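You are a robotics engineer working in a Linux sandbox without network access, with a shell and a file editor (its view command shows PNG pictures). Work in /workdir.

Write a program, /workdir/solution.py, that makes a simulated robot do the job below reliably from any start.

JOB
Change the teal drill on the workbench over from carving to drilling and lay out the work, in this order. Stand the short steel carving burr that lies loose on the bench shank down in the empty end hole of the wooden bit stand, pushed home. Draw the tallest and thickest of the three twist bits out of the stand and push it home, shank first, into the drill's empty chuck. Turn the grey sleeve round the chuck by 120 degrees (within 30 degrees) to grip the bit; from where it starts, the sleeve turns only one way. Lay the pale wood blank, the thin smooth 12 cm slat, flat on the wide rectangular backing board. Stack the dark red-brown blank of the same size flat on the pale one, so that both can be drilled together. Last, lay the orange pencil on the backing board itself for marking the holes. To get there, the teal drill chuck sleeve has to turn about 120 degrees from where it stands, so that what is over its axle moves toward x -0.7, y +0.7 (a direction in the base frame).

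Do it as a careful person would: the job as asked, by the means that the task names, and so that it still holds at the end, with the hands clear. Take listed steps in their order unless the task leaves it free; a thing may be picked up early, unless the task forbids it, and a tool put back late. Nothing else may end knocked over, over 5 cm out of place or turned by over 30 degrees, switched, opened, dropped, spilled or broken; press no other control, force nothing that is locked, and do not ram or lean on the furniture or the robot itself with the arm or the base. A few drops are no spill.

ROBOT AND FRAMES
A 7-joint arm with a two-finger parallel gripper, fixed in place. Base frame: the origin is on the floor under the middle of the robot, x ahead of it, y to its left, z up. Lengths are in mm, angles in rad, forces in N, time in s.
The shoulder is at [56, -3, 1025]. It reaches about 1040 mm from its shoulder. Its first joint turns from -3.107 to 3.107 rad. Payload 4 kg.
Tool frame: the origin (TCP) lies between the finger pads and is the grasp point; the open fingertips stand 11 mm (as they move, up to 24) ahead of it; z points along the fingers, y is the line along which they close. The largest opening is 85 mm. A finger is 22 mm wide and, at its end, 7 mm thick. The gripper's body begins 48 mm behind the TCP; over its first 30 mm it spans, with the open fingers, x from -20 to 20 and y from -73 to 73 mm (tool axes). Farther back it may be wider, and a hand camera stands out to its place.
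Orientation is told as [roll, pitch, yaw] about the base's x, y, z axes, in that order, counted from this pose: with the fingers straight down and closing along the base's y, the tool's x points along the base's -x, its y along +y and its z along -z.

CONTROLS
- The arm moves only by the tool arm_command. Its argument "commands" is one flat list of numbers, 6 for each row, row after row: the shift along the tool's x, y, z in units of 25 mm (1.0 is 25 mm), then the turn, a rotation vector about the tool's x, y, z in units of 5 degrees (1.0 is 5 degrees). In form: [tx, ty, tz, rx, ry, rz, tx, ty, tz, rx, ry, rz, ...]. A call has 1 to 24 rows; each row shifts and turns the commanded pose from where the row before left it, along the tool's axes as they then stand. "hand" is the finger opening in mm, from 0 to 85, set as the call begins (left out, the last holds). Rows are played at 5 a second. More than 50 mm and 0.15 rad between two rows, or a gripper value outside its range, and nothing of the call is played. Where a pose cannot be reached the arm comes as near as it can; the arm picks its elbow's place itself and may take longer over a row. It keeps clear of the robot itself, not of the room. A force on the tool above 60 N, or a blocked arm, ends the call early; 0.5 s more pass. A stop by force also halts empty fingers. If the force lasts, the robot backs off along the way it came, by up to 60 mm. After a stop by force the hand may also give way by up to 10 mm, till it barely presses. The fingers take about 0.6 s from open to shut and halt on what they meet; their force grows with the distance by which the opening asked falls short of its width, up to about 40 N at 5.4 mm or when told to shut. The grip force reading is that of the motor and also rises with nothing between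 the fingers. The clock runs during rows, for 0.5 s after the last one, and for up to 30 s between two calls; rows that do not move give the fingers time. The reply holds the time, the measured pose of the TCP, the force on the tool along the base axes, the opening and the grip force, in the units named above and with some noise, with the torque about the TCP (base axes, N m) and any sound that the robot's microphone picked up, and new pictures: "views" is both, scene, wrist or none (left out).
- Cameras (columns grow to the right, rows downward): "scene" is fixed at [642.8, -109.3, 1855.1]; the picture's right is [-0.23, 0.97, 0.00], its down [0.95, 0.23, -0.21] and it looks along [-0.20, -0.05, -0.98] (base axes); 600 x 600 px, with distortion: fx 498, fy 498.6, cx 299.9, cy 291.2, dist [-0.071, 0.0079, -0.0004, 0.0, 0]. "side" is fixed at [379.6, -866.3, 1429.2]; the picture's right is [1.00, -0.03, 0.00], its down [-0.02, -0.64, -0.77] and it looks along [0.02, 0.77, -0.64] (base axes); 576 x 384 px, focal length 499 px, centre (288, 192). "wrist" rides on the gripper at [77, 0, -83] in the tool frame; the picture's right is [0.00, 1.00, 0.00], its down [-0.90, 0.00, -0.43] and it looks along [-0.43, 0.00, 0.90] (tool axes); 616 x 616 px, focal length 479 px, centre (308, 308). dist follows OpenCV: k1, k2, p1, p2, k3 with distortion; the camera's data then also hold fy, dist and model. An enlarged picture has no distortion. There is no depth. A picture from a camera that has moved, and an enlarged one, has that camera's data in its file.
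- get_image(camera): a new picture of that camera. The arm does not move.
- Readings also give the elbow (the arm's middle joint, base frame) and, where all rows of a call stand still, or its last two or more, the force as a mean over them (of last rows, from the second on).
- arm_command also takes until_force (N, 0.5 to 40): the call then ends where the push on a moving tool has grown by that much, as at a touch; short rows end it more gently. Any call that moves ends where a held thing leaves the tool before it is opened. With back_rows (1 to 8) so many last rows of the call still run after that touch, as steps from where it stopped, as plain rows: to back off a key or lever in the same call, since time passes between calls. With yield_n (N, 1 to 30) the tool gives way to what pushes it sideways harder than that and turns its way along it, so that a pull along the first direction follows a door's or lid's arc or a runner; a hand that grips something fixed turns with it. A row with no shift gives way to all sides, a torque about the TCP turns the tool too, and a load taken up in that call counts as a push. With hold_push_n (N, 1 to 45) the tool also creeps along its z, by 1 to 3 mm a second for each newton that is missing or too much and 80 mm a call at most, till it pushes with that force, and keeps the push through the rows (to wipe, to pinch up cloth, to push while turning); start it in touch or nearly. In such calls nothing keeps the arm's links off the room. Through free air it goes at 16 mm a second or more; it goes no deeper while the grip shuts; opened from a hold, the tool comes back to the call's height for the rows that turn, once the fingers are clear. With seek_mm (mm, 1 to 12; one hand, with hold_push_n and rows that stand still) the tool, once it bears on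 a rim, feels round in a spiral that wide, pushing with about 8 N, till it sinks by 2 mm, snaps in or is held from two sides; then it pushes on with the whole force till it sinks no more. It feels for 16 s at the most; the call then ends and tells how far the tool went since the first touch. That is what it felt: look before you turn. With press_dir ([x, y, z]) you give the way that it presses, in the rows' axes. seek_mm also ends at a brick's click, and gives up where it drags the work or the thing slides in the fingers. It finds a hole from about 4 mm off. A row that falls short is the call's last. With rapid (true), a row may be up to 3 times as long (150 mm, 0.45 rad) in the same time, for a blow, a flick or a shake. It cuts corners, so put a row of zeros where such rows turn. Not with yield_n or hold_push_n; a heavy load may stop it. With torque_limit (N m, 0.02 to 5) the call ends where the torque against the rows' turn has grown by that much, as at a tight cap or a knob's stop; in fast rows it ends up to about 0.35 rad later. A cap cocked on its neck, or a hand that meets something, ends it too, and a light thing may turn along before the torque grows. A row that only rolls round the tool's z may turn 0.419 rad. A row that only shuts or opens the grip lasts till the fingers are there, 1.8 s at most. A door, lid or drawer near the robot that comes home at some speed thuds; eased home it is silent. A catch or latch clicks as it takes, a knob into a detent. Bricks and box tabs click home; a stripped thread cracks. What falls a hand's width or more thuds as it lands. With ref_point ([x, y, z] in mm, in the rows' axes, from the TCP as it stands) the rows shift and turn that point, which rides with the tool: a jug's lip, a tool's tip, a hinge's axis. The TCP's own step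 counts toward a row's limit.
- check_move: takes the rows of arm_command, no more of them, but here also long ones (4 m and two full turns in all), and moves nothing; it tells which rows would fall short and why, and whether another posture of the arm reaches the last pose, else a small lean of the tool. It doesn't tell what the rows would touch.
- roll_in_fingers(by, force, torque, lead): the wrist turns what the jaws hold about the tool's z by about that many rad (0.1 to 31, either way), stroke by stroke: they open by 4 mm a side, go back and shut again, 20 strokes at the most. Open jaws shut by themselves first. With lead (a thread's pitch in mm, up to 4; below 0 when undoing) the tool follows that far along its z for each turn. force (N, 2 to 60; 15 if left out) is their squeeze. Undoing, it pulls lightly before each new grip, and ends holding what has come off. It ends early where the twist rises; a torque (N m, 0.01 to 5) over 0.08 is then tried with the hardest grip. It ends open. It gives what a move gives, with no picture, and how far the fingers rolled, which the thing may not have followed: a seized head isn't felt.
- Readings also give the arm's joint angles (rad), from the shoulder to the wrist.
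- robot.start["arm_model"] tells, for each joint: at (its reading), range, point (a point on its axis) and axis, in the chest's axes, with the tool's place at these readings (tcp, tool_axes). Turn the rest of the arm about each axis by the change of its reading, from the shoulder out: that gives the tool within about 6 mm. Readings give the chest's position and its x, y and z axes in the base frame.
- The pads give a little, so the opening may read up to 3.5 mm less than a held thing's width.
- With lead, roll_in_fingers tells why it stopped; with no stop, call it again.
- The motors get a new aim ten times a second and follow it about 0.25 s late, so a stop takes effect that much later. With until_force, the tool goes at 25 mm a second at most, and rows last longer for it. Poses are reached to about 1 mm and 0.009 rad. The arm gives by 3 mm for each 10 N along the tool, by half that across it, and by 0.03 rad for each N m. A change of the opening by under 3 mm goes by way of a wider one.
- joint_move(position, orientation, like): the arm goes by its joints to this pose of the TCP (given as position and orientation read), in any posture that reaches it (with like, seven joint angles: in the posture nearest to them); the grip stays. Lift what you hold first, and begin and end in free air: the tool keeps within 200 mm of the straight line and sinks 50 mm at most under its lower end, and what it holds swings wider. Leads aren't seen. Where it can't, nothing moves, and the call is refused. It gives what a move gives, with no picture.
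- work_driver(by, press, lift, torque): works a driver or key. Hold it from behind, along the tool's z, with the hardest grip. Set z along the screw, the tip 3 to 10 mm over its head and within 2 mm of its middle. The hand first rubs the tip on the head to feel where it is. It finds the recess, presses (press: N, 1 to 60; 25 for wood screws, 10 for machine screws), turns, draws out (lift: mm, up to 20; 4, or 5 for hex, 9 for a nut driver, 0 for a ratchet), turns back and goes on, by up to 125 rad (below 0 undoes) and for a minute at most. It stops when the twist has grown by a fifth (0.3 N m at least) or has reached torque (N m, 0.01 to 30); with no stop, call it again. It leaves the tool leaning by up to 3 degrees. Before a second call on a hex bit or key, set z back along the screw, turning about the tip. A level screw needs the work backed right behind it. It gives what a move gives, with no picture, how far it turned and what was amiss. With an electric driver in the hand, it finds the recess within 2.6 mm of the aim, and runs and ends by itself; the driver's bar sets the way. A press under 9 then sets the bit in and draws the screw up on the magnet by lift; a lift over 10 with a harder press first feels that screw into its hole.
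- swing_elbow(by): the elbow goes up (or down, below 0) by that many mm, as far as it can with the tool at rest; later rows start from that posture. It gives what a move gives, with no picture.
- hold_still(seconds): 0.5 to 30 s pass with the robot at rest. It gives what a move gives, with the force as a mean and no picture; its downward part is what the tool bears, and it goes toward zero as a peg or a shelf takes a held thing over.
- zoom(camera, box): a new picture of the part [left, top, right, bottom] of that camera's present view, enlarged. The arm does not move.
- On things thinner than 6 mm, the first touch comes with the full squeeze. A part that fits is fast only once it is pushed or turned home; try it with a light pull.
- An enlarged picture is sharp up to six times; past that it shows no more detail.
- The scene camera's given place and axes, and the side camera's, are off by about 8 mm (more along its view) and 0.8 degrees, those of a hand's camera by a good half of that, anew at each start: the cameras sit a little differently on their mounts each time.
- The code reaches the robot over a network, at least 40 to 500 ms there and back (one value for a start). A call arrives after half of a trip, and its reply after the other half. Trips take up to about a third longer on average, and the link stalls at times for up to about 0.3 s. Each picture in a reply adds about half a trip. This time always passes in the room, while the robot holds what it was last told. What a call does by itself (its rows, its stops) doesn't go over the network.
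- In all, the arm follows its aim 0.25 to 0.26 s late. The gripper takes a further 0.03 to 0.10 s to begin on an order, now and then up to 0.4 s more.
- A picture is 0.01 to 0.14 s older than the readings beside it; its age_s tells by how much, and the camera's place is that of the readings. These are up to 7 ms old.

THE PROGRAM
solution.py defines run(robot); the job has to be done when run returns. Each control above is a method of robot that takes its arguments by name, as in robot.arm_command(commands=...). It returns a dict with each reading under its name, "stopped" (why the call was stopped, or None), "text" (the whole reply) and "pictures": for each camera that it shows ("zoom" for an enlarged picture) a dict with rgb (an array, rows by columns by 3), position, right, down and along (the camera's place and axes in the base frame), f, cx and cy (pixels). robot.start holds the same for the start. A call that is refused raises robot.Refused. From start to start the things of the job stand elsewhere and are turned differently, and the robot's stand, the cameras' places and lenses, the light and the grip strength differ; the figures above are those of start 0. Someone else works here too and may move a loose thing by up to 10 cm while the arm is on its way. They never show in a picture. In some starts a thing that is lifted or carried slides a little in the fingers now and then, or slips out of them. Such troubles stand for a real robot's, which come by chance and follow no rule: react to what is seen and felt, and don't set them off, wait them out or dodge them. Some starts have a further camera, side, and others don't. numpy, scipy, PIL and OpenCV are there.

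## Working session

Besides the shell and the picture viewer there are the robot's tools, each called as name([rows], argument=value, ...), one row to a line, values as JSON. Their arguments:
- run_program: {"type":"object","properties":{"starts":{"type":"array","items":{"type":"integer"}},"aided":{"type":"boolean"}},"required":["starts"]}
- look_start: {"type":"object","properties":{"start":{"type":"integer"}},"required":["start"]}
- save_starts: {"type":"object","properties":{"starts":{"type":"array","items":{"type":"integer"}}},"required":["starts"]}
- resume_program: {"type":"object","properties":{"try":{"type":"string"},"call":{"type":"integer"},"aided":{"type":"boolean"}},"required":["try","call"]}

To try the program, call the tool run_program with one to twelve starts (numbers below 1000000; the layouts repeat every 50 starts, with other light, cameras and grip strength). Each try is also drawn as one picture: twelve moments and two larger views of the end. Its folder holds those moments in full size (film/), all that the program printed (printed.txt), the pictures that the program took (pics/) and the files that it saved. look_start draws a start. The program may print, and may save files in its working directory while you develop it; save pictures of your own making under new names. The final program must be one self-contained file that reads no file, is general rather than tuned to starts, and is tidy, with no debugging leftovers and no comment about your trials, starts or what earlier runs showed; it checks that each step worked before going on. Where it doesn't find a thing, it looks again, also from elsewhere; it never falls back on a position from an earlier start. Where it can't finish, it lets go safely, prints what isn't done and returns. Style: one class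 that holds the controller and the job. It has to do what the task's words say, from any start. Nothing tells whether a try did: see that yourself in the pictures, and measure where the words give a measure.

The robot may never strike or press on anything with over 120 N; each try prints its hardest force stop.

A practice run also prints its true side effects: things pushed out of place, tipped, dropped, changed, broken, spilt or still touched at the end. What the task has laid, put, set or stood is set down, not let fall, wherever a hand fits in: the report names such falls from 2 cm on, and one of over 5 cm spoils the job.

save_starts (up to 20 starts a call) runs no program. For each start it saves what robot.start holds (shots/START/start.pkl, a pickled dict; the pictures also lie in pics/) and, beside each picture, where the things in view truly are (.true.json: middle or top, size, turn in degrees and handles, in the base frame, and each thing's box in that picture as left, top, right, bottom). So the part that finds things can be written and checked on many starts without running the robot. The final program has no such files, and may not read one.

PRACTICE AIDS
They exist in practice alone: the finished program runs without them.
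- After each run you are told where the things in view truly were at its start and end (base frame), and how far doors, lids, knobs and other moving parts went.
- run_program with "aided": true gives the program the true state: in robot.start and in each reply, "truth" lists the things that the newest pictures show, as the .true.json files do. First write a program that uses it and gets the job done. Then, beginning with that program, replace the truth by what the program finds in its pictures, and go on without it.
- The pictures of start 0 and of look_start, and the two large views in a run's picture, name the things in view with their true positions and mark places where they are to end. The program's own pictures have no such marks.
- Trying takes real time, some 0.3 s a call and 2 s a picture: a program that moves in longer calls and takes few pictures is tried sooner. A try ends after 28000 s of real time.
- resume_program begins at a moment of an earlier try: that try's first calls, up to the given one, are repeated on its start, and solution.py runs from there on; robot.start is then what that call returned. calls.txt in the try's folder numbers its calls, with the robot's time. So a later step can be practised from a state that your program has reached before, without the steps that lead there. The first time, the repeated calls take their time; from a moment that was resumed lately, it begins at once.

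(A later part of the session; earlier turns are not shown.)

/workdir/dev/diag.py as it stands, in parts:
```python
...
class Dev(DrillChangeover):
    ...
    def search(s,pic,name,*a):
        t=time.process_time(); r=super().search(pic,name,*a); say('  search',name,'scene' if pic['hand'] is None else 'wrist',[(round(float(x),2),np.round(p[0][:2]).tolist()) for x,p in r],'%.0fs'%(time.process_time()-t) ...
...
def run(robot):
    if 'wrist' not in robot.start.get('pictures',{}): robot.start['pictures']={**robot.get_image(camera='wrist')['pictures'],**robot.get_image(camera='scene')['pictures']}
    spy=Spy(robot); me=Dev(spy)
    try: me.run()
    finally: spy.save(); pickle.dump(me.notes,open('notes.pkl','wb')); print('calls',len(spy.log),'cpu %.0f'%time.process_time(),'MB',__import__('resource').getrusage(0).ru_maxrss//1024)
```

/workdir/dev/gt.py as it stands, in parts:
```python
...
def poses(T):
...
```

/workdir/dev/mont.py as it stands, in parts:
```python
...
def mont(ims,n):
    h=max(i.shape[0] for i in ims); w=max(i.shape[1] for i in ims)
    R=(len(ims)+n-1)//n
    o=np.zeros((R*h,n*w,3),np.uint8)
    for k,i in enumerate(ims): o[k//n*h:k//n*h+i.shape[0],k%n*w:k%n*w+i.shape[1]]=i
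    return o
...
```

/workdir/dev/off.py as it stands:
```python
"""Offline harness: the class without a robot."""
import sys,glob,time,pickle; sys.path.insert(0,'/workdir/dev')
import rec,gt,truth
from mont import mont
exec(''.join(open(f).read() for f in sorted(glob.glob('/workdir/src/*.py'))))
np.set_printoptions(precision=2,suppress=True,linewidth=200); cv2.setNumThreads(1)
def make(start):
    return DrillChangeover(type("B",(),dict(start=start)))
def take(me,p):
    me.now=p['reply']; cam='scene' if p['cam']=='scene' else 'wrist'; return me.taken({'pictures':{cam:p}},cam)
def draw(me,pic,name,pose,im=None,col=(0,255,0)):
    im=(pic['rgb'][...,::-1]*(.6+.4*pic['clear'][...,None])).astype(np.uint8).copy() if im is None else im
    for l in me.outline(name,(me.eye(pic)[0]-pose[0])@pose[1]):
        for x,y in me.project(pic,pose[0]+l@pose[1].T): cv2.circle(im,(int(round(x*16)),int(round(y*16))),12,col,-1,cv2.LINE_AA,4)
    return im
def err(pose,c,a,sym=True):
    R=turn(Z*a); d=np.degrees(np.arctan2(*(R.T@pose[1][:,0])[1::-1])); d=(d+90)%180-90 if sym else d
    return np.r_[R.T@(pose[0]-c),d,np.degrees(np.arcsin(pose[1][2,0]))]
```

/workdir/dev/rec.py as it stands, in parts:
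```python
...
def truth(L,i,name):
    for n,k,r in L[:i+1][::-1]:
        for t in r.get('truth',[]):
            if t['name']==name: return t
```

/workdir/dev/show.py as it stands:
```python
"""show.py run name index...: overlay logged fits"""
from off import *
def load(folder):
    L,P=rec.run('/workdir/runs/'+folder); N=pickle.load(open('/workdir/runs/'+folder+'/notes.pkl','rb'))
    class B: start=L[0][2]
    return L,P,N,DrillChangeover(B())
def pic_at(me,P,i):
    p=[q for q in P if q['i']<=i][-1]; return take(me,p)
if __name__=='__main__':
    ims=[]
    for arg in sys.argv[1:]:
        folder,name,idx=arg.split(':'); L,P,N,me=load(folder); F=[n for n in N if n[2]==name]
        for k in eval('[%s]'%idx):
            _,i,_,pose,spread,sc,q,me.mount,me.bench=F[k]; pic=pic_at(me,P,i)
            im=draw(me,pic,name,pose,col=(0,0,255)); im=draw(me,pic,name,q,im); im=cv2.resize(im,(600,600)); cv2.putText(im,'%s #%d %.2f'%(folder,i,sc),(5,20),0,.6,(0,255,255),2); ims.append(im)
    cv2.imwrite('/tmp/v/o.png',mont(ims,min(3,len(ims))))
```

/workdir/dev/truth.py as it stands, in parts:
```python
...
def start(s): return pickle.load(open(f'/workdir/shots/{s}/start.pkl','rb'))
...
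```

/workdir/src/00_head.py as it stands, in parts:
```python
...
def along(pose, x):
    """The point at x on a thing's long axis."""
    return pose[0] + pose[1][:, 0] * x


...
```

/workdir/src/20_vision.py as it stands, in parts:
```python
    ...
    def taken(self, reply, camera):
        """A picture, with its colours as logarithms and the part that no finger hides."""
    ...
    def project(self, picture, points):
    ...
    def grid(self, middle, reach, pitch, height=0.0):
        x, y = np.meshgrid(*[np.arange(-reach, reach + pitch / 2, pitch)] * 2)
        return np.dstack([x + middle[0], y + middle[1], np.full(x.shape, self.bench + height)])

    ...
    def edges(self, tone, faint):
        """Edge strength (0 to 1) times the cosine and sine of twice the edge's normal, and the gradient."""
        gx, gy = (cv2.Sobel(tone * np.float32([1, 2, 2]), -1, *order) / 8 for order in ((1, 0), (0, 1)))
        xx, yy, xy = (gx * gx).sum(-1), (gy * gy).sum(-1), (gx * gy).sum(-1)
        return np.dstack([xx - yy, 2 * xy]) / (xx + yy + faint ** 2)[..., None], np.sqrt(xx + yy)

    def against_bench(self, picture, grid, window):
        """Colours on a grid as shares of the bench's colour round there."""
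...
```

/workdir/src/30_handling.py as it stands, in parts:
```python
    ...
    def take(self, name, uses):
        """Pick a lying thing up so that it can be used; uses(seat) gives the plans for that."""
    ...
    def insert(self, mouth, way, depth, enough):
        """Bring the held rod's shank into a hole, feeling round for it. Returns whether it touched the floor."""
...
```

```bash
cd /workdir/dev; export OMP_NUM_THREADS=1; cat > /tmp/t.py <<'E'
import sys; sys.path.insert(0,'/workdir/dev')
from show import *
L,P,N,me=load('029_start164')
sc=[p for p in P if p['cam']=='scene']; print([p['i'] for p in sc])
ims=[]
for p in sc[:3]:
    pic=take(me,p); im=pic['rgb'][...,::-1].copy(); x,y=me.project(pic,np.array([40,-454,803.])); x,y=int(x),int(y)
    crop=cv2.resize(im[max(y-50,0):y+50,max(x-50,0):x+50],(400,400),interpolation=cv2.INTER_CUBIC); cv2.circle(im,(x,y),20,(0,255,0),1); ims+= [cv2.resize(im,(400,400)),crop]
F=[n for n in N if n[2]=='burr']
best=[n for n in F if n[5]>0.42][:2]
for n in best:
    _,i,_,pose,spread,s,q,me.mount,me.bench=n; pic=pic_at(me,P,i); ims.append(cv2.resize(draw(me,pic,'burr',q),(400,400)))
cv2.imwrite('/tmp/v/o.png',mont(ims,4))
E
python3 /tmp/t.py; grep -E '^(STEP|FOUND burr|SETB|  search burr scene)' ../runs/029_start164/diag.txt | cut -c1-150 | tail -32
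```

```text
[0, 11, 15, 188, 192, 264, 268, 342, 346, 410, 414, 480, 484, 550, 554, 620, 624]
SETBACK stand_burr the pictures of the burr disagree
STEP stand_burr 4
  search burr scene [(0.62, [593.0, -1003.0]), (0.57, [629.0, -285.0]), (0.44, [403.0, -1095.0]), (0.43, [853.0, -284.0])] 2s
  search burr scene [(0.6, [593.0, -1003.0]), (0.55, [633.0, -285.0]), (0.53, [-388.0, -675.0]), (0.46, [853.0, -284.0])] 2s
  search burr scene [(0.62, [593.0, -1003.0]), (0.55, [629.0, -285.0]), (0.48, [-352.0, -488.0]), (0.47, [-388.0, -675.0])] 2s
FOUND burr [ 634.8 -293.7  804. ] no truth
SETBACK stand_burr the pictures of the burr disagree
STEP stand_burr 5
  search burr scene [(0.59, [593.0, -1004.0]), (0.56, [629.0, -285.0]), (0.44, [403.0, -1095.0]), (0.43, [847.0, -423.0])] 2s
  search burr scene [(0.58, [633.0, -285.0]), (0.54, [593.0, -1003.0]), (0.51, [-388.0, -675.0]), (0.44, [402.0, -1095.0])] 2s
  search burr scene [(0.57, [631.0, -285.0]), (0.57, [-416.0, -408.0]), (0.57, [593.0, -1003.0]), (0.49, [-387.0, -677.0])] 2s
FOUND burr [ 651.1 -300.2  803.6] no truth
SETBACK stand_burr the pictures of the burr disagree
STEP stand_burr 6
  search burr scene [(0.63, [593.0, -1003.0]), (0.57, [629.0, -285.0]), (0.44, [403.0, -1095.0]), (0.43, [853.0, -284.0])] 2s
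  search burr scene [(0.63, [593.0, -1003.0]), (0.54, [631.0, -285.0]), (0.52, [-388.0, -675.0]), (0.44, [853.0, -284.0])] 2s
  search burr scene [(0.64, [593.0, -1003.0]), (0.55, [633.0, -285.0]), (0.5, [-415.0, -405.0]), (0.45, [853.0, -284.0])] 2s
FOUND burr [ 649.5 -300.4  804. ] no truth
SETBACK stand_burr the pictures of the burr disagree
STEP stand_burr 7
  search burr scene [(0.62, [593.0, -1003.0]), (0.57, [629.0, -285.0]), (0.44, [403.0, -1095.0]), (0.43, [853.0, -284.0])] 2s
  search burr scene [(0.63, [593.0, -1003.0]), (0.54, [633.0, -285.0]), (0.51, [-388.0, -675.0]), (0.46, [853.0, -284.0])] 2s
  search burr scene [(0.63, [593.0, -1003.0]), (0.56, [633.0, -285.0]), (0.52, [-416.0, -405.0]), (0.45, [-387.0, -676.0])] 2s
FOUND burr [ 650.  -300.2  804. ] no truth
SETBACK stand_burr the pictures of the burr disagree
STEP stand_burr 8
  search burr scene [(0.62, [593.0, -1003.0]), (0.57, [629.0, -285.0]), (0.44, [403.0, -1095.0]), (0.43, [853.0, -284.0])] 2s
  search burr scene [(0.62, [593.0, -1003.0]), (0.56, [631.0, -285.0]), (0.5, [-386.0, -679.0]), (0.48, [476.0, -26.0])] 2s
  search burr scene [(0.62, [593.0, -1003.0]), (0.55, [631.0, -285.0]), (0.51, [-415.0, -405.0]), (0.48, [-387.0, -676.0])] 2s
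FOUND burr [ 649.9 -300.3  804. ] no truth
SETBACK stand_burr the pictures of the burr disagree
STEP rise 0
```

View /tmp/v/o.png

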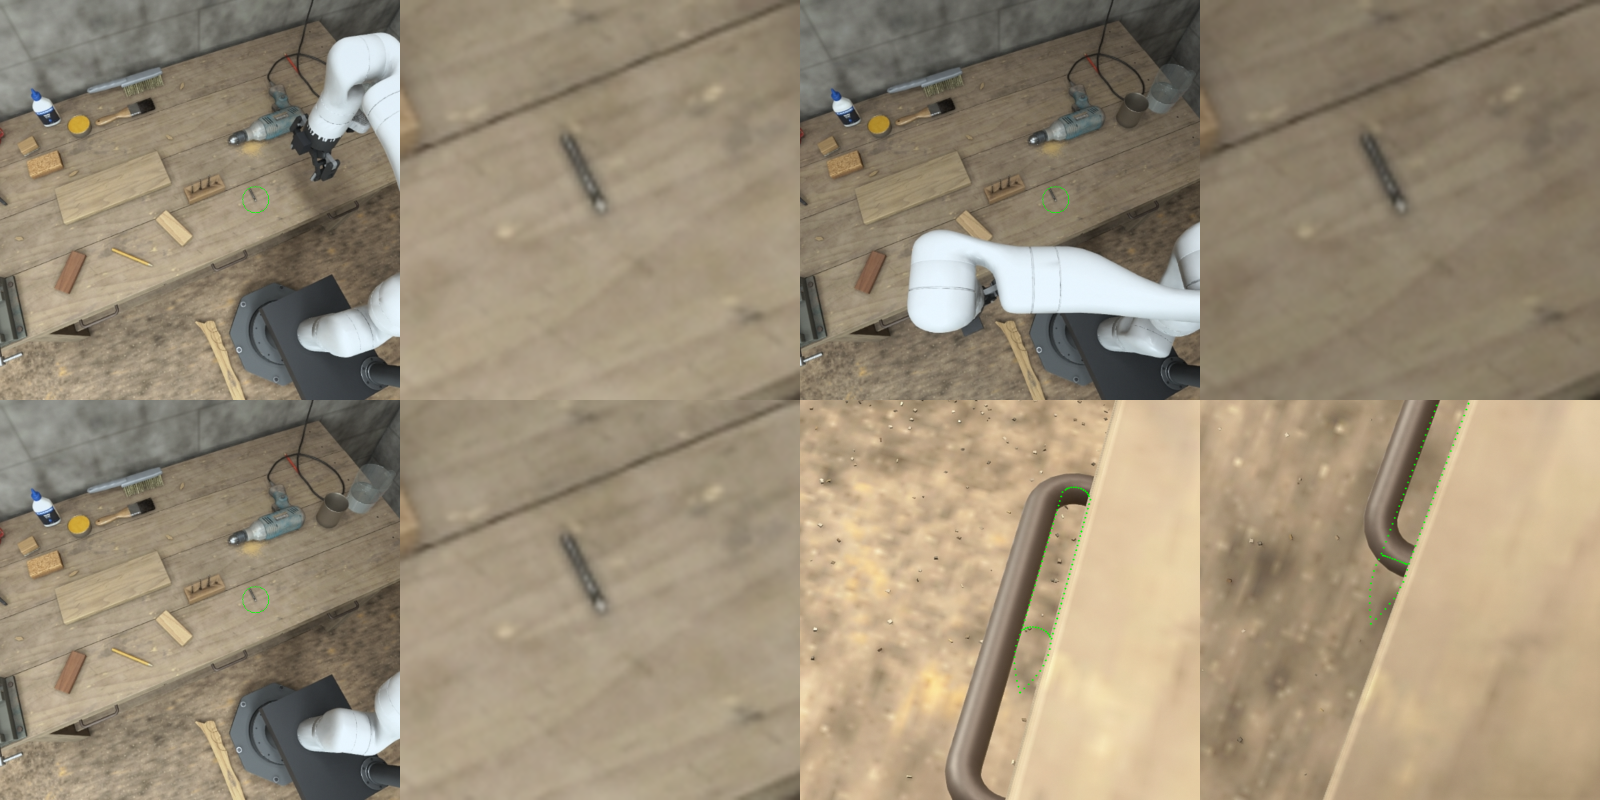

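```bash
cd /workdir/dev; ls ../shots | wc -l; ls ../shots | tr '\n' ' '; echo; cat gt.py | head -50; sed -n 1,40p find3.py; cd ..; for r in runs/02[6-9]*; do echo -n "$(basename $r) "; grep -m1 'search burr scene' $r/diag.txt | cut -c21-100 | tr '\n' ' '; grep 'search burr wrist' $r/diag.txt | head -2 | sed 's/.*wrist \[(\([0-9.]*\),.*/\1/' | tr '\n' ' '; echo; done
```

```text
40
0 1 10 11 12 13 14 15 16 17 18 19 2 20 21 22 23 24 25 26 27 28 29 3 30 31 32 33 34 35 36 37 38 39 4 5 6 7 8 9 
"""Ground truth poses (centre, heading angle) from a truth list; for checking the finders only."""
import numpy as np
def poses(T):
    T={t['name']:t for t in T} if isinstance(T,list) else T
    pos=lambda n:np.array(T[n].get('centre',T[n].get('top')),float)
    out={}
    for k,n in (('pale','pale wood blank'),('dark','dark wood blank'),('pencil','orange pencil')):
        if n in T: out[k]=pos(n),np.radians(T[n]['yaw'])
    if 'backing board' in T:
        B=pos('backing board'); a=np.radians(T['backing board']['yaw']+90*(T['backing board']['size'][0]<200)); u=np.array([np.cos(a),np.sin(a),0])
        for n in ('teal drill chuck mouth','fourth stand hole','thick drill bit','teal drill chuck sleeve'):
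            if n in T:
                if (B-pos(n))@u<0: u=-u; a+=np.pi
                break
        v=np.array([-u[1],u[0],0]); at=lambda x,y,z:np.r_[(B+u*x+v*y)[:2],z]
        out['board']=B,a; out['stand']=at(-270,130,834),a; out['chuck']=at(-459,6,835),a
        out['burr']=(pos('carving burr') if 'carving burr' in T else at(-410,206,803)),a+np.radians(88)
    return out
import sys,time; sys.path.insert(0,'/workdir/dev')
import numpy as np,cv2,truth,gt,rec,pickle,os
from scipy import ndimage
from base import project
cv2.setNumThreads(1)
np.set_printoptions(precision=2,suppress=True,linewidth=200)
# colour: mean, spread of (brightness, red, yellow, roughness)
C=dict(bench=((-.03,0,0,.03),(.25,.03,.03,.05)),pale=((.21,.02,.08,.035),(.12,.06,.04,.03)),dark=((-.18,.14,.05,.025),(.12,.03,.04,.03)),orange=((.05,.05,.25,.2),(.2,.08,.09,.12)),
 board=((.08,0,.03,.02),(.08,.03,.025,.03)),stand=((-.19,.05,.06,.095),(.15,.025,.03,.03)),steel=((-.04,-.065,-.095,.21),(.25,.03,.04,.1)),
 sleeve=((-.28,-.085,-.125,.16),(.15,.03,.04,.08)),gearbox=((.25,-.12,-.16,.09),(.2,.04,.05,.06)),teal=((-.05,-.14,-.12,.12),(.15,.04,.04,.06)))
K=dict(pale=(18,[(40,45,'pale')]*3),dark=(18,[(40,45,'dark')]*3),pencil=(4,[(44,8,'orange')]*3),board=(22,[(120,130,'board')]*3),stand=(34,[(42,50,'stand')]*3),
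 burr=(3,[(24,6,'steel')]*2),chuck=(40,[(50,66,'teal'),(65,48,'gearbox'),(62,38,'sleeve')]))
def relative(p,H,W,mid,half,res):
    t=np.arange(-half,half+.1,res); x,y=np.meshgrid(t,t); P=np.dstack([x+mid[0],y+mid[1],np.full(x.shape,800.+H)])
    uv=project(p,P).astype(np.float32)-.5; ok=(uv.min(-1)>0)&(uv.max(-1)<p['rgb'].shape[0]-1)
    px=np.linalg.norm(uv[len(t)//2,len(t)//2]-uv[len(t)//2,len(t)//2+1])
    F=cv2.remap(cv2.GaussianBlur(p['rgb'].astype(np.float32)+8,(0,0),.3*px+.01),uv,None,cv2.INTER_LINEAR,borderMode=cv2.BORDER_REPLICATE)
    g=np.median(p['rgb'][::8,::8].reshape(-1,3)+8.,0).astype(np.float32)
    k=max(1,int((3*W+40)/res/9)); small=np.where(ok[...,None],F,g)[k//2::k,k//2::k]
    bg=cv2.resize(ndimage.median_filter(small,(9,9,1),mode='reflect'),F.shape[:2])/g
    l=bg.mean(-1,keepdims=True); bg=g*np.clip(l,.55,1.6)*np.clip(bg/l,.97,1.03)
    r=F/bg; rel=np.dstack([r.mean(-1)-1,r[...,0]-r[...,1],r[...,1]-r[...,2]])
    G=rel*np.float32([1,2,2]); gx=cv2.Sobel(G,-1,1,0)/8; gy=cv2.Sobel(G,-1,0,1)/8
    xx,yy,xy=(gx*gx).sum(-1),(gy*gy).sum(-1),(gx*gy).sum(-1); nrm=xx+yy+.025**2
    return P,np.dstack([rel,np.sqrt(xx+yy)])*ok[...,None],np.dstack([(xx-yy)/nrm,2*xy/nrm])*ok[...,None]
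def data():
    D=[]
    for s in range(40):
        D.append((f's{s}',truth.start(s)['pictures']['scene'],gt.poses(truth.truth(s))))
    return D
def wrists():
    D=[]
    for s in (0,3,6,36,39):
        L,P=rec.run(f'/workdir/runs/009_start{s}'); G=gt.poses(truth.truth(s))
        for p in [p for p in P if 'wrist' in p['file']][1:9]: D.append((f"w{s}:{p['file'][-13:-10]}",p,G))
    return D
def centre(kind,G):
    c,a=G[kind]; u=np.array([np.cos(a),np.sin(a),0])
    if kind=='chuck': c=c-u*46
    if kind=='pencil': c=c-u*4
026_start50 [(0.63, [262.0, -281.0]), (0.54, [417.0, 161.0]), (0.49, [1009.0, 45.0]), (0.47, 0.91 1.01 
026_start53 [(0.74, [561.0, -973.0]), (0.66, [32.0, -453.0]), (0.5, [5.0, -276.0]), (0.49, [ 0.89 0.92 
026_start69 [(0.97, [39.0, -368.0]), (0.69, [842.0, 45.0]), (0.61, [903.0, -176.0]), (0.61,  1.09 0.63 
026_start71 [(0.86, [329.0, -339.0]), (0.54, [-128.0, -475.0]), (0.51, [-120.0, -337.0]), (0 0.84 1.05 
026_start73 [(0.82, [45.0, -357.0]), (0.8, [872.0, -150.0]), (0.64, [588.0, -884.0]), (0.56, 0.94 1.0 
026_start74 [(0.88, [859.0, -208.0]), (0.72, [31.0, -407.0]), (0.59, [564.0, -947.0]), (0.47 0.94 0.79 
026_start75 [(0.53, [33.0, -378.0]), (0.51, [583.0, -208.0]), (0.5, [-322.0, -423.0]), (0.44 1.06 0.95 
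026_start76 [(0.91, [90.0, -420.0]), (0.62, [792.0, 52.0]), (0.55, [468.0, -1003.0]), (0.52, 0.88 1.05 
026_start78 [(1.0, [39.0, -402.0]), (0.57, [394.0, -995.0]), (0.57, [115.0, 242.0]), (0.52,  0.88 0.95 
026_start79 [(0.91, [301.0, -319.0]), (0.61, [-53.0, -300.0]), (0.54, [-129.0, -140.0]), (0. 0.85 0.98 
026_start82 [(1.03, [269.0, -269.0]), (0.48, [1041.0, -257.0]), (0.47, [714.0, 471.0]), (0.4 1.03 1.01 
026_start83 [(0.93, [267.0, -314.0]), (0.68, [-96.0, -486.0]), (0.67, [709.0, 413.0]), (0.65 0.89 0.95 
027_start103 [(0.84, [20.0, -457.0]), (0.57, [836.0, -267.0]), (0.57, [560.0, -992.0]), (0.53 0.84 1.0 
027_start111 [(0.87, [31.0, -393.0]), (0.61, [422.0, -231.0]), (0.59, [-390.0, -570.0]), (0.5 0.96 0.94 
027_start117 [(0.91, [54.0, -408.0]), (0.72, [-370.0, 36.0]), (0.52, [928.0, -316.0]), (0.5,  1.0 0.78 
027_start125 [(0.99, [38.0, -416.0]), (0.48, [-385.0, -695.0]), (0.46, [137.0, 156.0]), (0.43 0.95 1.1 
027_start138 [(0.65, [90.0, -405.0]), (0.57, [121.0, -1049.0]), (0.54, [334.0, -1046.0]), (0. 0.98 0.94 
027_start71 [(0.86, [329.0, -339.0]), (0.54, [-128.0, -475.0]), (0.51, [-120.0, -337.0]), (0 0.84 1.04 
027_start78 [(1.0, [39.0, -402.0]), (0.57, [394.0, -995.0]), (0.57, [115.0, 242.0]), (0.52,  0.89 0.95 
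027_start79 [(0.91, [301.0, -319.0]), (0.61, [-53.0, -300.0]), (0.54, [-129.0, -140.0]), (0. 0.87 0.96 
027_start84 [(0.88, [330.0, -325.0]), (0.51, [1095.0, 16.0]), (0.46, [735.0, -96.0]), (0.46, 0.75 0.84 
027_start88 [(0.76, [10.0, -323.0]), (0.72, [106.0, -410.0]), (0.64, [-53.0, -80.0]), (0.6,  0.6 0.95 
028_start151 [(0.52, [934.0, -465.0]), (0.51, [-211.0, -198.0]), (0.46, [838.0, 379.0]), (0.4 0.86 1.06 
028_start152 [(0.85, [859.0, -186.0]), (0.75, [25.0, -387.0]), (0.51, [807.0, -701.0]), (0.45 0.91 0.99 
028_start154 [(1.05, [660.0, 386.0]), (0.66, [125.0, 920.0]), (0.65, [-172.0, 165.0]), (0.49, 0.94 0.98 
028_start155 [(1.01, [90.0, -405.0]), (0.54, [877.0, -332.0]), (0.5, [871.0, -713.0]), (0.39, 0.86 0.99 
028_start156 [(0.84, [73.0, -371.0]), (0.63, [886.0, -167.0]), (0.54, [-286.0, -247.0]), (0.5 0.86 0.95 
028_start157 [(1.02, [105.0, -356.0]), (0.81, [927.0, -154.0]), (0.78, [1001.0, -154.0]), (0. 0.86 1.08 
028_start158 [(0.89, [87.0, -355.0]), (0.54, [-99.0, -305.0]), (0.52, [-280.0, -58.0]), (0.52 0.87 1.06 
028_start159 [(0.93, [54.0, -409.0]), (0.57, [837.0, -379.0]), (0.56, [828.0, -723.0]), (0.44 0.91 0.94 
028_start160 [(0.85, [30.0, -417.0]), (0.62, [857.0, -206.0]), (0.58, [-312.0, -191.0]), (0.5 0.87 1.12 
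028_start162 [(0.61, [36.0, -406.0]), (0.55, [-385.0, -493.0]), (0.51, [650.0, -245.0]), (0.4 0.9 1.07 
029_start163 [(0.74, [88.0, -397.0]), (0.46, [491.0, -938.0]), (0.45, [347.0, -938.0]), (0.42 0.77 0.93 
029_start164 [(0.56, [595.0, -1004.0]), (0.54, [629.0, -285.0]), (0.43, [401.0, -1095.0]), (0 0.47 0.5 
029_start165 [(0.81, [33.0, -354.0]), (0.77, [845.0, -153.0]), (0.57, [-53.0, 253.0]), (0.5,  0.8 0.96 
029_start166 [(0.98, [38.0, -414.0]), (0.46, [-121.0, -1070.0]), (0.45, [-383.0, -585.0]), (0 0.8 0.98 
029_start168 [(0.64, [41.0, -410.0]), (0.56, [490.0, -148.0]), (0.52, [-107.0, 55.0]), (0.49, 0.96 0.97 
029_start170 [(0.94, [42.0, -355.0]), (0.59, [584.0, -891.0]), (0.54, [405.0, -939.0]), (0.51 0.94 1.05 
029_start172 [(0.9, [30.0, -389.0]), (0.53, [581.0, -541.0]), (0.5, [507.0, -539.0]), (0.49,  0.97 0.95 
029_start177 [(1.05, [38.0, -371.0]), (0.54, [-387.0, -653.0]), (0.51, [831.0, -683.0]), (0.4 1.02 0.95 
029_start180 [(0.78, [70.0, -423.0]), (0.68, [891.0, -218.0]), (0.53, [845.0, -716.0]), (0.52 0.86 0.72 
029_start181 [(0.9, [889.0, -214.0]), (0.59, [598.0, -950.0]), (0.5, [-356.0, -573.0]), (0.49 0.62 0.52 
```

```bash
cd /workdir/dev; export OMP_NUM_THREADS=1; grep -E 'search burr|FOUND burr|STEP' ../runs/029_start181/diag.txt | cut -c1-140 | head -14; cat > /tmp/t.py <<'E'
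import sys; sys.path.insert(0,'/workdir/dev')
from show import *
import os
rows=[];D=[]
for s in range(40): D.append(('s%d'%s,truth.start(s),truth.start(s)['pictures']['scene'],gt.poses(truth.truth(s))['burr']))
for folder in sorted(glob.glob('/workdir/runs/02[6-9]_*')):
    f=os.path.basename(folder); s=int(f.split('start')[1])%50
    try: L,P=rec.run(folder)
    except Exception: continue
    D.append((f,L[0][2],[p for p in P if p['cam']=='scene'][0],gt.poses(truth.truth(s))['burr']))
pickle.dump(D,open('/tmp/scenes.pkl','wb'))
ims=[]
for f,st,p,(c,a) in D:
    me=make(st); pic=me.taken({'pictures':{'scene':p}},'scene')
    r=[(s,q) for s,q in me.search(pic,'burr',c,100) if np.linalg.norm((q[0]-c)[:2])<35]
    if not r: print(f,'none'); continue
    s,q=r[0]; grid=me.grid(q[0],100,2.,3); tone,clear=me.against_bench(pic,grid,29); _,rough=me.edges(tone,.025); look=np.dstack([tone,rough])
    v=[]
    for x in (-12,12):
        pts=np.array([50+(q[1]@[x+dx,dy,0])[:2]/2 for dx in np.arange(-8,9,2) for dy in (-2,0,2)],np.float32)[None]
        v.append(cv2.remap(look,pts,None,cv2.INTER_LINEAR)[0].mean(0))
    rows.append((s,f,*v))
for r in sorted(rows,key=lambda r:r[0])[:22]: print('%.2f'%r[0],*r[1:])
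V=np.array([r[2:] for r in rows]).reshape(-1,4); np.set_printoptions(precision=3); print(V.mean(0),V.std(0),len(rows))
E
python3 /tmp/t.py
```

```text
STEP survey 0
  search burr scene [(0.9, [889.0, -214.0]), (0.59, [598.0, -950.0]), (0.5, [-356.0, -573.0]), (0.49, [419.0, -1015.0])] 2s
  search burr scene [(0.94, [889.0, -214.0]), (0.66, [9.0, 138.0]), (0.59, [594.0, -948.0]), (0.51, [-355.0, -576.0])] 2s
  search burr scene [(0.85, [889.0, -214.0]), (0.59, [595.0, -948.0]), (0.54, [-355.0, -576.0]), (0.51, [417.0, -1015.0])] 1s
  search burr wrist [(0.62, [-378.0, -680.0]), (0.36, [-497.0, -635.0]), (0.32, [-509.0, -697.0]), (0.3, [-391.0, -618.0])] 0s
  search burr wrist [(0.52, [-377.0, -689.0]), (0.34, [-208.0, -722.0]), (0.28, [-302.0, -579.0]), (0.27, [-440.0, -634.0])] 0s
  search burr wrist [(0.4, [418.0, -1010.0]), (0.38, [326.0, -1004.0]), (0.35, [285.0, -1036.0]), (0.26, [374.0, -1040.0])] 0s
  search burr wrist [(0.32, [286.0, -1046.0]), (0.32, [416.0, -1051.0]), (0.24, [332.0, -1013.0]), (0.23, [491.0, -1059.0])] 0s
  search burr wrist [(0.56, [589.0, -943.0]), (0.49, [663.0, -1001.0]), (0.39, [702.0, -1097.0]), (0.38, [626.0, -1067.0])] 0s
  search burr wrist [(0.23, [2.0, -647.0]), (0.21, [25.0, -457.0]), (0.21, [130.0, -643.0]), (0.21, [180.0, -647.0])] 0s
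  search burr wrist [(0.69, [40.0, -406.0]), (0.28, [193.0, -451.0]), (0.28, [111.0, -487.0]), (0.24, [88.0, -230.0])] 0s
FOUND burr [  40.2 -403.2  803. ] no truth
STEP stand_burr 0
  search burr wrist [(0.76, [41.0, -404.0]), (0.33, [69.0, -260.0]), (0.3, [155.0, -520.0]), (0.26, [170.0, -451.0])] 0s
0.38 029_start164 [-0.32 -0.02 -0.04  0.06] [-0.25 -0.03 -0.04  0.09]
0.43 028_start151 [ 0.02 -0.04 -0.07  0.27] [-0.01 -0.05 -0.05  0.25]
0.45 029_start181 [-0.22 -0.03 -0.05  0.07] [-0.19 -0.03 -0.04  0.09]
0.47 s23 [-0.29 -0.03 -0.04  0.1 ] [-0.28 -0.04 -0.04  0.13]
0.51 s31 [-0.24 -0.04 -0.06  0.1 ] [-0.2  -0.03 -0.05  0.1 ]
0.51 026_start75 [-0.32 -0.03 -0.06  0.13] [-0.26 -0.03 -0.04  0.15]
0.62 028_start162 [-0.21 -0.04 -0.07  0.17] [-0.26 -0.03 -0.05  0.15]
0.64 026_start50 [-0.25 -0.04 -0.07  0.12] [-0.19 -0.04 -0.06  0.19]
0.66 s11 [-0.25 -0.04 -0.06  0.13] [-0.24 -0.04 -0.05  0.16]
0.67 027_start138 [-0.22 -0.04 -0.06  0.12] [-0.2  -0.04 -0.05  0.17]
0.67 028_start157 [-0.08 -0.05 -0.09  0.2 ] [ 0.02 -0.04 -0.06  0.19]
0.68 027_start88 [-0.13 -0.05 -0.08  0.22] [-0.05 -0.05 -0.06  0.21]
0.69 026_start53 [-0.04 -0.07 -0.09  0.21] [-0.02 -0.06 -0.08  0.21]
0.70 s37 [-0.11 -0.05 -0.06  0.14] [-0.15 -0.04 -0.07  0.18]
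0.70 s1 [ 0.11 -0.08 -0.11  0.29] [ 0.01 -0.05 -0.09  0.2 ]
0.71 029_start168 [-0.15 -0.05 -0.07  0.16] [-0.2  -0.04 -0.06  0.15]
0.73 026_start74 [-0.05 -0.05 -0.08  0.11] [-0.09 -0.05 -0.07  0.09]
0.75 028_start152 [-0.03 -0.05 -0.08  0.12] [-0.04 -0.05 -0.08  0.14]
0.75 s33 [ 0.06 -0.09 -0.12  0.31] [-0.02 -0.08 -0.09  0.23]
0.77 029_start163 [-0.05 -0.05 -0.07  0.31] [-0.04 -0.06 -0.08  0.21]
0.77 029_start180 [-0.06 -0.05 -0.07  0.19] [-0.1  -0.05 -0.07  0.16]
0.77 026_start73 [-0.12 -0.05 -0.09  0.16] [-0.17 -0.04 -0.08  0.14]
[-0.085 -0.056 -0.082  0.188] [0.076 0.012 0.017 0.053] 80
```

```bash
cd /workdir; python3 - <<'E'
import glob,re,collections,numpy as np
S=collections.defaultdict(list)
for f in sorted(glob.glob('runs/02[6-9]_*/diag.txt')):
    cur=None
    for l in open(f):
        m=re.match(r'  search (.*) wrist (\[.*\]) ',l)
        if m: cur=dict(name=m.group(1),c=eval(m.group(2)),fits=[]); continue
        m=re.match(r'  fit (.*) 1 \(.*\) ([-0-9.]+) moved',l)
        if m and cur: cur['fits'].append(float(m.group(2))); continue
        m=re.match(r'FOUND (.*?) \[([^\]]*)\]',l)
        if m and cur and cur['fits']:
            p=np.array(m.group(2).split(),float)
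            near=[s for s,xy in cur['c'] if np.hypot(*(p[:2]-xy))<40]
            k=6 if cur['name'] in('burr','bit','pencil') else 3
            S[cur['name']].append((max(near,default=0),max(cur['fits'][-k:]),f[5:-9])); cur=None
for n,v in S.items():
    a=np.array([x[:2] for x in v]); print(n,len(v),'like pct',np.percentile(a[:,0],[0,5,25,50]).round(2),'fit pct',np.percentile(a[:,1],[0,5,25,50]).round(2))
    print('    ',[x for x in sorted(v) if '164' not in x[2]][:7])
E
```

```text
stand 140 like pct [0.42 0.59 0.7  0.8 ] fit pct [0.38 0.4  0.54 0.57]
     [(0.42, 0.5, '027_start84'), (0.45, 0.49, '027_start84'), (0.47, 0.55, '027_start71'), (0.52, 0.58, '027_start84'), (0.53, 0.51, '026_start69'), (0.59, 0.54, '029_start181'), (0.59, 0.62, '029_start172')]
drill 130 like pct [0.42 0.56 0.67 0.75] fit pct [0.47 0.56 0.61 0.64]
     [(0.42, 0.64, '026_start73'), (0.45, 0.63, '029_start166'), (0.47, 0.64, '028_start156'), (0.48, 0.65, '028_start158'), (0.53, 0.66, '027_start103'), (0.55, 0.62, '029_start180'), (0.56, 0.47, '026_start71')]
burr 93 like pct [0.37 0.43 0.84 0.94] fit pct [0.31 0.37 0.51 0.58]
     [(0.6, 0.83, '027_start88'), (0.63, 0.59, '026_start69'), (0.69, 0.45, '029_start181'), (0.72, 0.61, '029_start180'), (0.75, 0.43, '027_start84'), (0.76, 0.62, '029_start181'), (0.77, 0.52, '029_start163')]
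board 134 like pct [0.18 0.3  0.35 0.57] fit pct [0.52 0.56 0.7  0.75]
     [(0.18, 0.7, '029_start166'), (0.25, 0.69, '029_start166'), (0.26, 0.71, '029_start166'), (0.26, 0.76, '027_start103'), (0.26, 0.78, '029_start163'), (0.26, 0.79, '027_start84'), (0.3, 0.75, '026_start75')]
pale blank 175 like pct [0.35 0.51 0.64 0.77] fit pct [0.56 0.64 0.74 0.8 ]
     [(0.35, 0.59, '029_start166'), (0.37, 0.72, '026_start73'), (0.4, 0.56, '027_start138'), (0.43, 0.6, '026_start69'), (0.44, 0.68, '026_start69'), (0.47, 0.69, '026_start73'), (0.47, 0.78, '026_start73')]
dark blank 132 like pct [0.32 0.45 0.66 0.96] fit pct [0.56 0.65 0.79 0.81]
     [(0.32, 0.81, '026_start69'), (0.4, 0.77, '027_start84'), (0.41, 0.8, '029_start180'), (0.42, 0.81, '026_start53'), (0.42, 0.83, '029_start163'), (0.44, 0.82, '026_start73'), (0.44, 0.82, '028_start158')]
pencil 126 like pct [0.5  0.66 0.84 0.99] fit pct [0.49 0.57 0.77 0.84]
     [(0.5, 0.49, '029_start172'), (0.54, 0.89, '028_start154'), (0.6, 0.89, '028_start156'), (0.6, 0.9, '029_start165'), (0.61, 0.88, '028_start154'), (0.62, 0.77, '029_start165'), (0.66, 0.56, '028_start156')]
bit 5 like pct [0.75 0.75 0.77 0.78] fit pct [0.49 0.49 0.49 0.5 ]
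     [(0.75, 0.49, '026_start71'), (0.77, 0.5, '026_start71'), (0.78, 0.49, '026_start71'), (0.81, 0.5, '026_start71'), (0.82, 0.5, '026_start71')]
```

```bash
cd /workdir; python3 - <<'E'
import glob,re,numpy as np
R=[]
for f in sorted(glob.glob('runs/02[6-9]_*/diag.txt')):
    t=open(f).read()
    for m in re.finditer(r'MEASURED stand.*\n  stub (.*)\n  stub (.*)\n  stub (.*)\n  stub (.*)\n',t):
        v=np.array(m.groups(),float)
        if v[0]>v[3]: v=v[::-1]
        R.append((v,f[5:-9]))
A=np.array([r[0] for r in R]); print(len(A)); print(np.percentile(A,[0,5,25,50,75,95,100],axis=0))
for v,f in sorted(R,key=lambda r:r[0][1]-r[0][2])[:12]: print(v,f)
E
cd dev; export OMP_NUM_THREADS=1; cat > /tmp/t.py <<'E'
import sys; sys.path.insert(0,'/workdir/dev')
from show import *
L,P,N,me=load('029_start172')
F=[n for n in N if n[2]=='stand' and n[4][0]==1]
_,i,_,pose,spread,s,q,me.mount,me.bench=F[1]
W=[p for p in P if p['i']<=i and p['cam']=='wrist' and 'zoom' not in p['file']][-5:]
ims=[]
for p in W:
    pic=take(me,p); im=pic['rgb'][...,::-1].copy()
    c=me.project(pic,q[0]+Z*35); x0,y0=np.clip(c-120,0,616-240).astype(int)
    im=cv2.resize(im[y0:y0+240,x0:x0+240],(480,480),interpolation=cv2.INTER_CUBIC)
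    for x in me.HOLES:
        for h,col in((62,(255,0,0)),(72,(0,255,0))): cv2.circle(im,tuple(((me.project(pic,along(q,x)+Z*h)-[x0,y0])*2+.5).astype(int).tolist()),2,col,-1)
    ims.append(im)
cv2.imwrite('/tmp/v/o.png',mont(ims,3))
E
python3 /tmp/t.py
```

```text
98
[[ 9.    13.5   53.5   39.5  ]
 [10.925 61.25  62.    53.5  ]
 [12.625 74.    64.    54.625]
 [20.    75.    65.25  55.   ]
 [28.    76.    66.5   56.   ]
 [35.075 77.15  68.075 56.5  ]
 [39.    81.    74.    58.   ]]
[26.5 14.  66.  55.5] 026_start71
[26.5 13.5 64.5 55.5] 026_start71
[28.  13.5 64.  55. ] 026_start71
[27.  13.5 64.  55.5] 026_start71
[26.  14.5 63.5 55.5] 026_start71
[37.  75.5 74.  56. ] 029_start172
[26.5 69.5 66.5 55. ] 027_start71
[36.  75.5 72.  53.5] 029_start172
[28.  73.  68.  55.5] 028_start155
[11.5 72.  66.5 55. ] 029_start180
[28.  76.5 70.5 57.5] 026_start74
[29.  74.  68.  56.5] 026_start79
```

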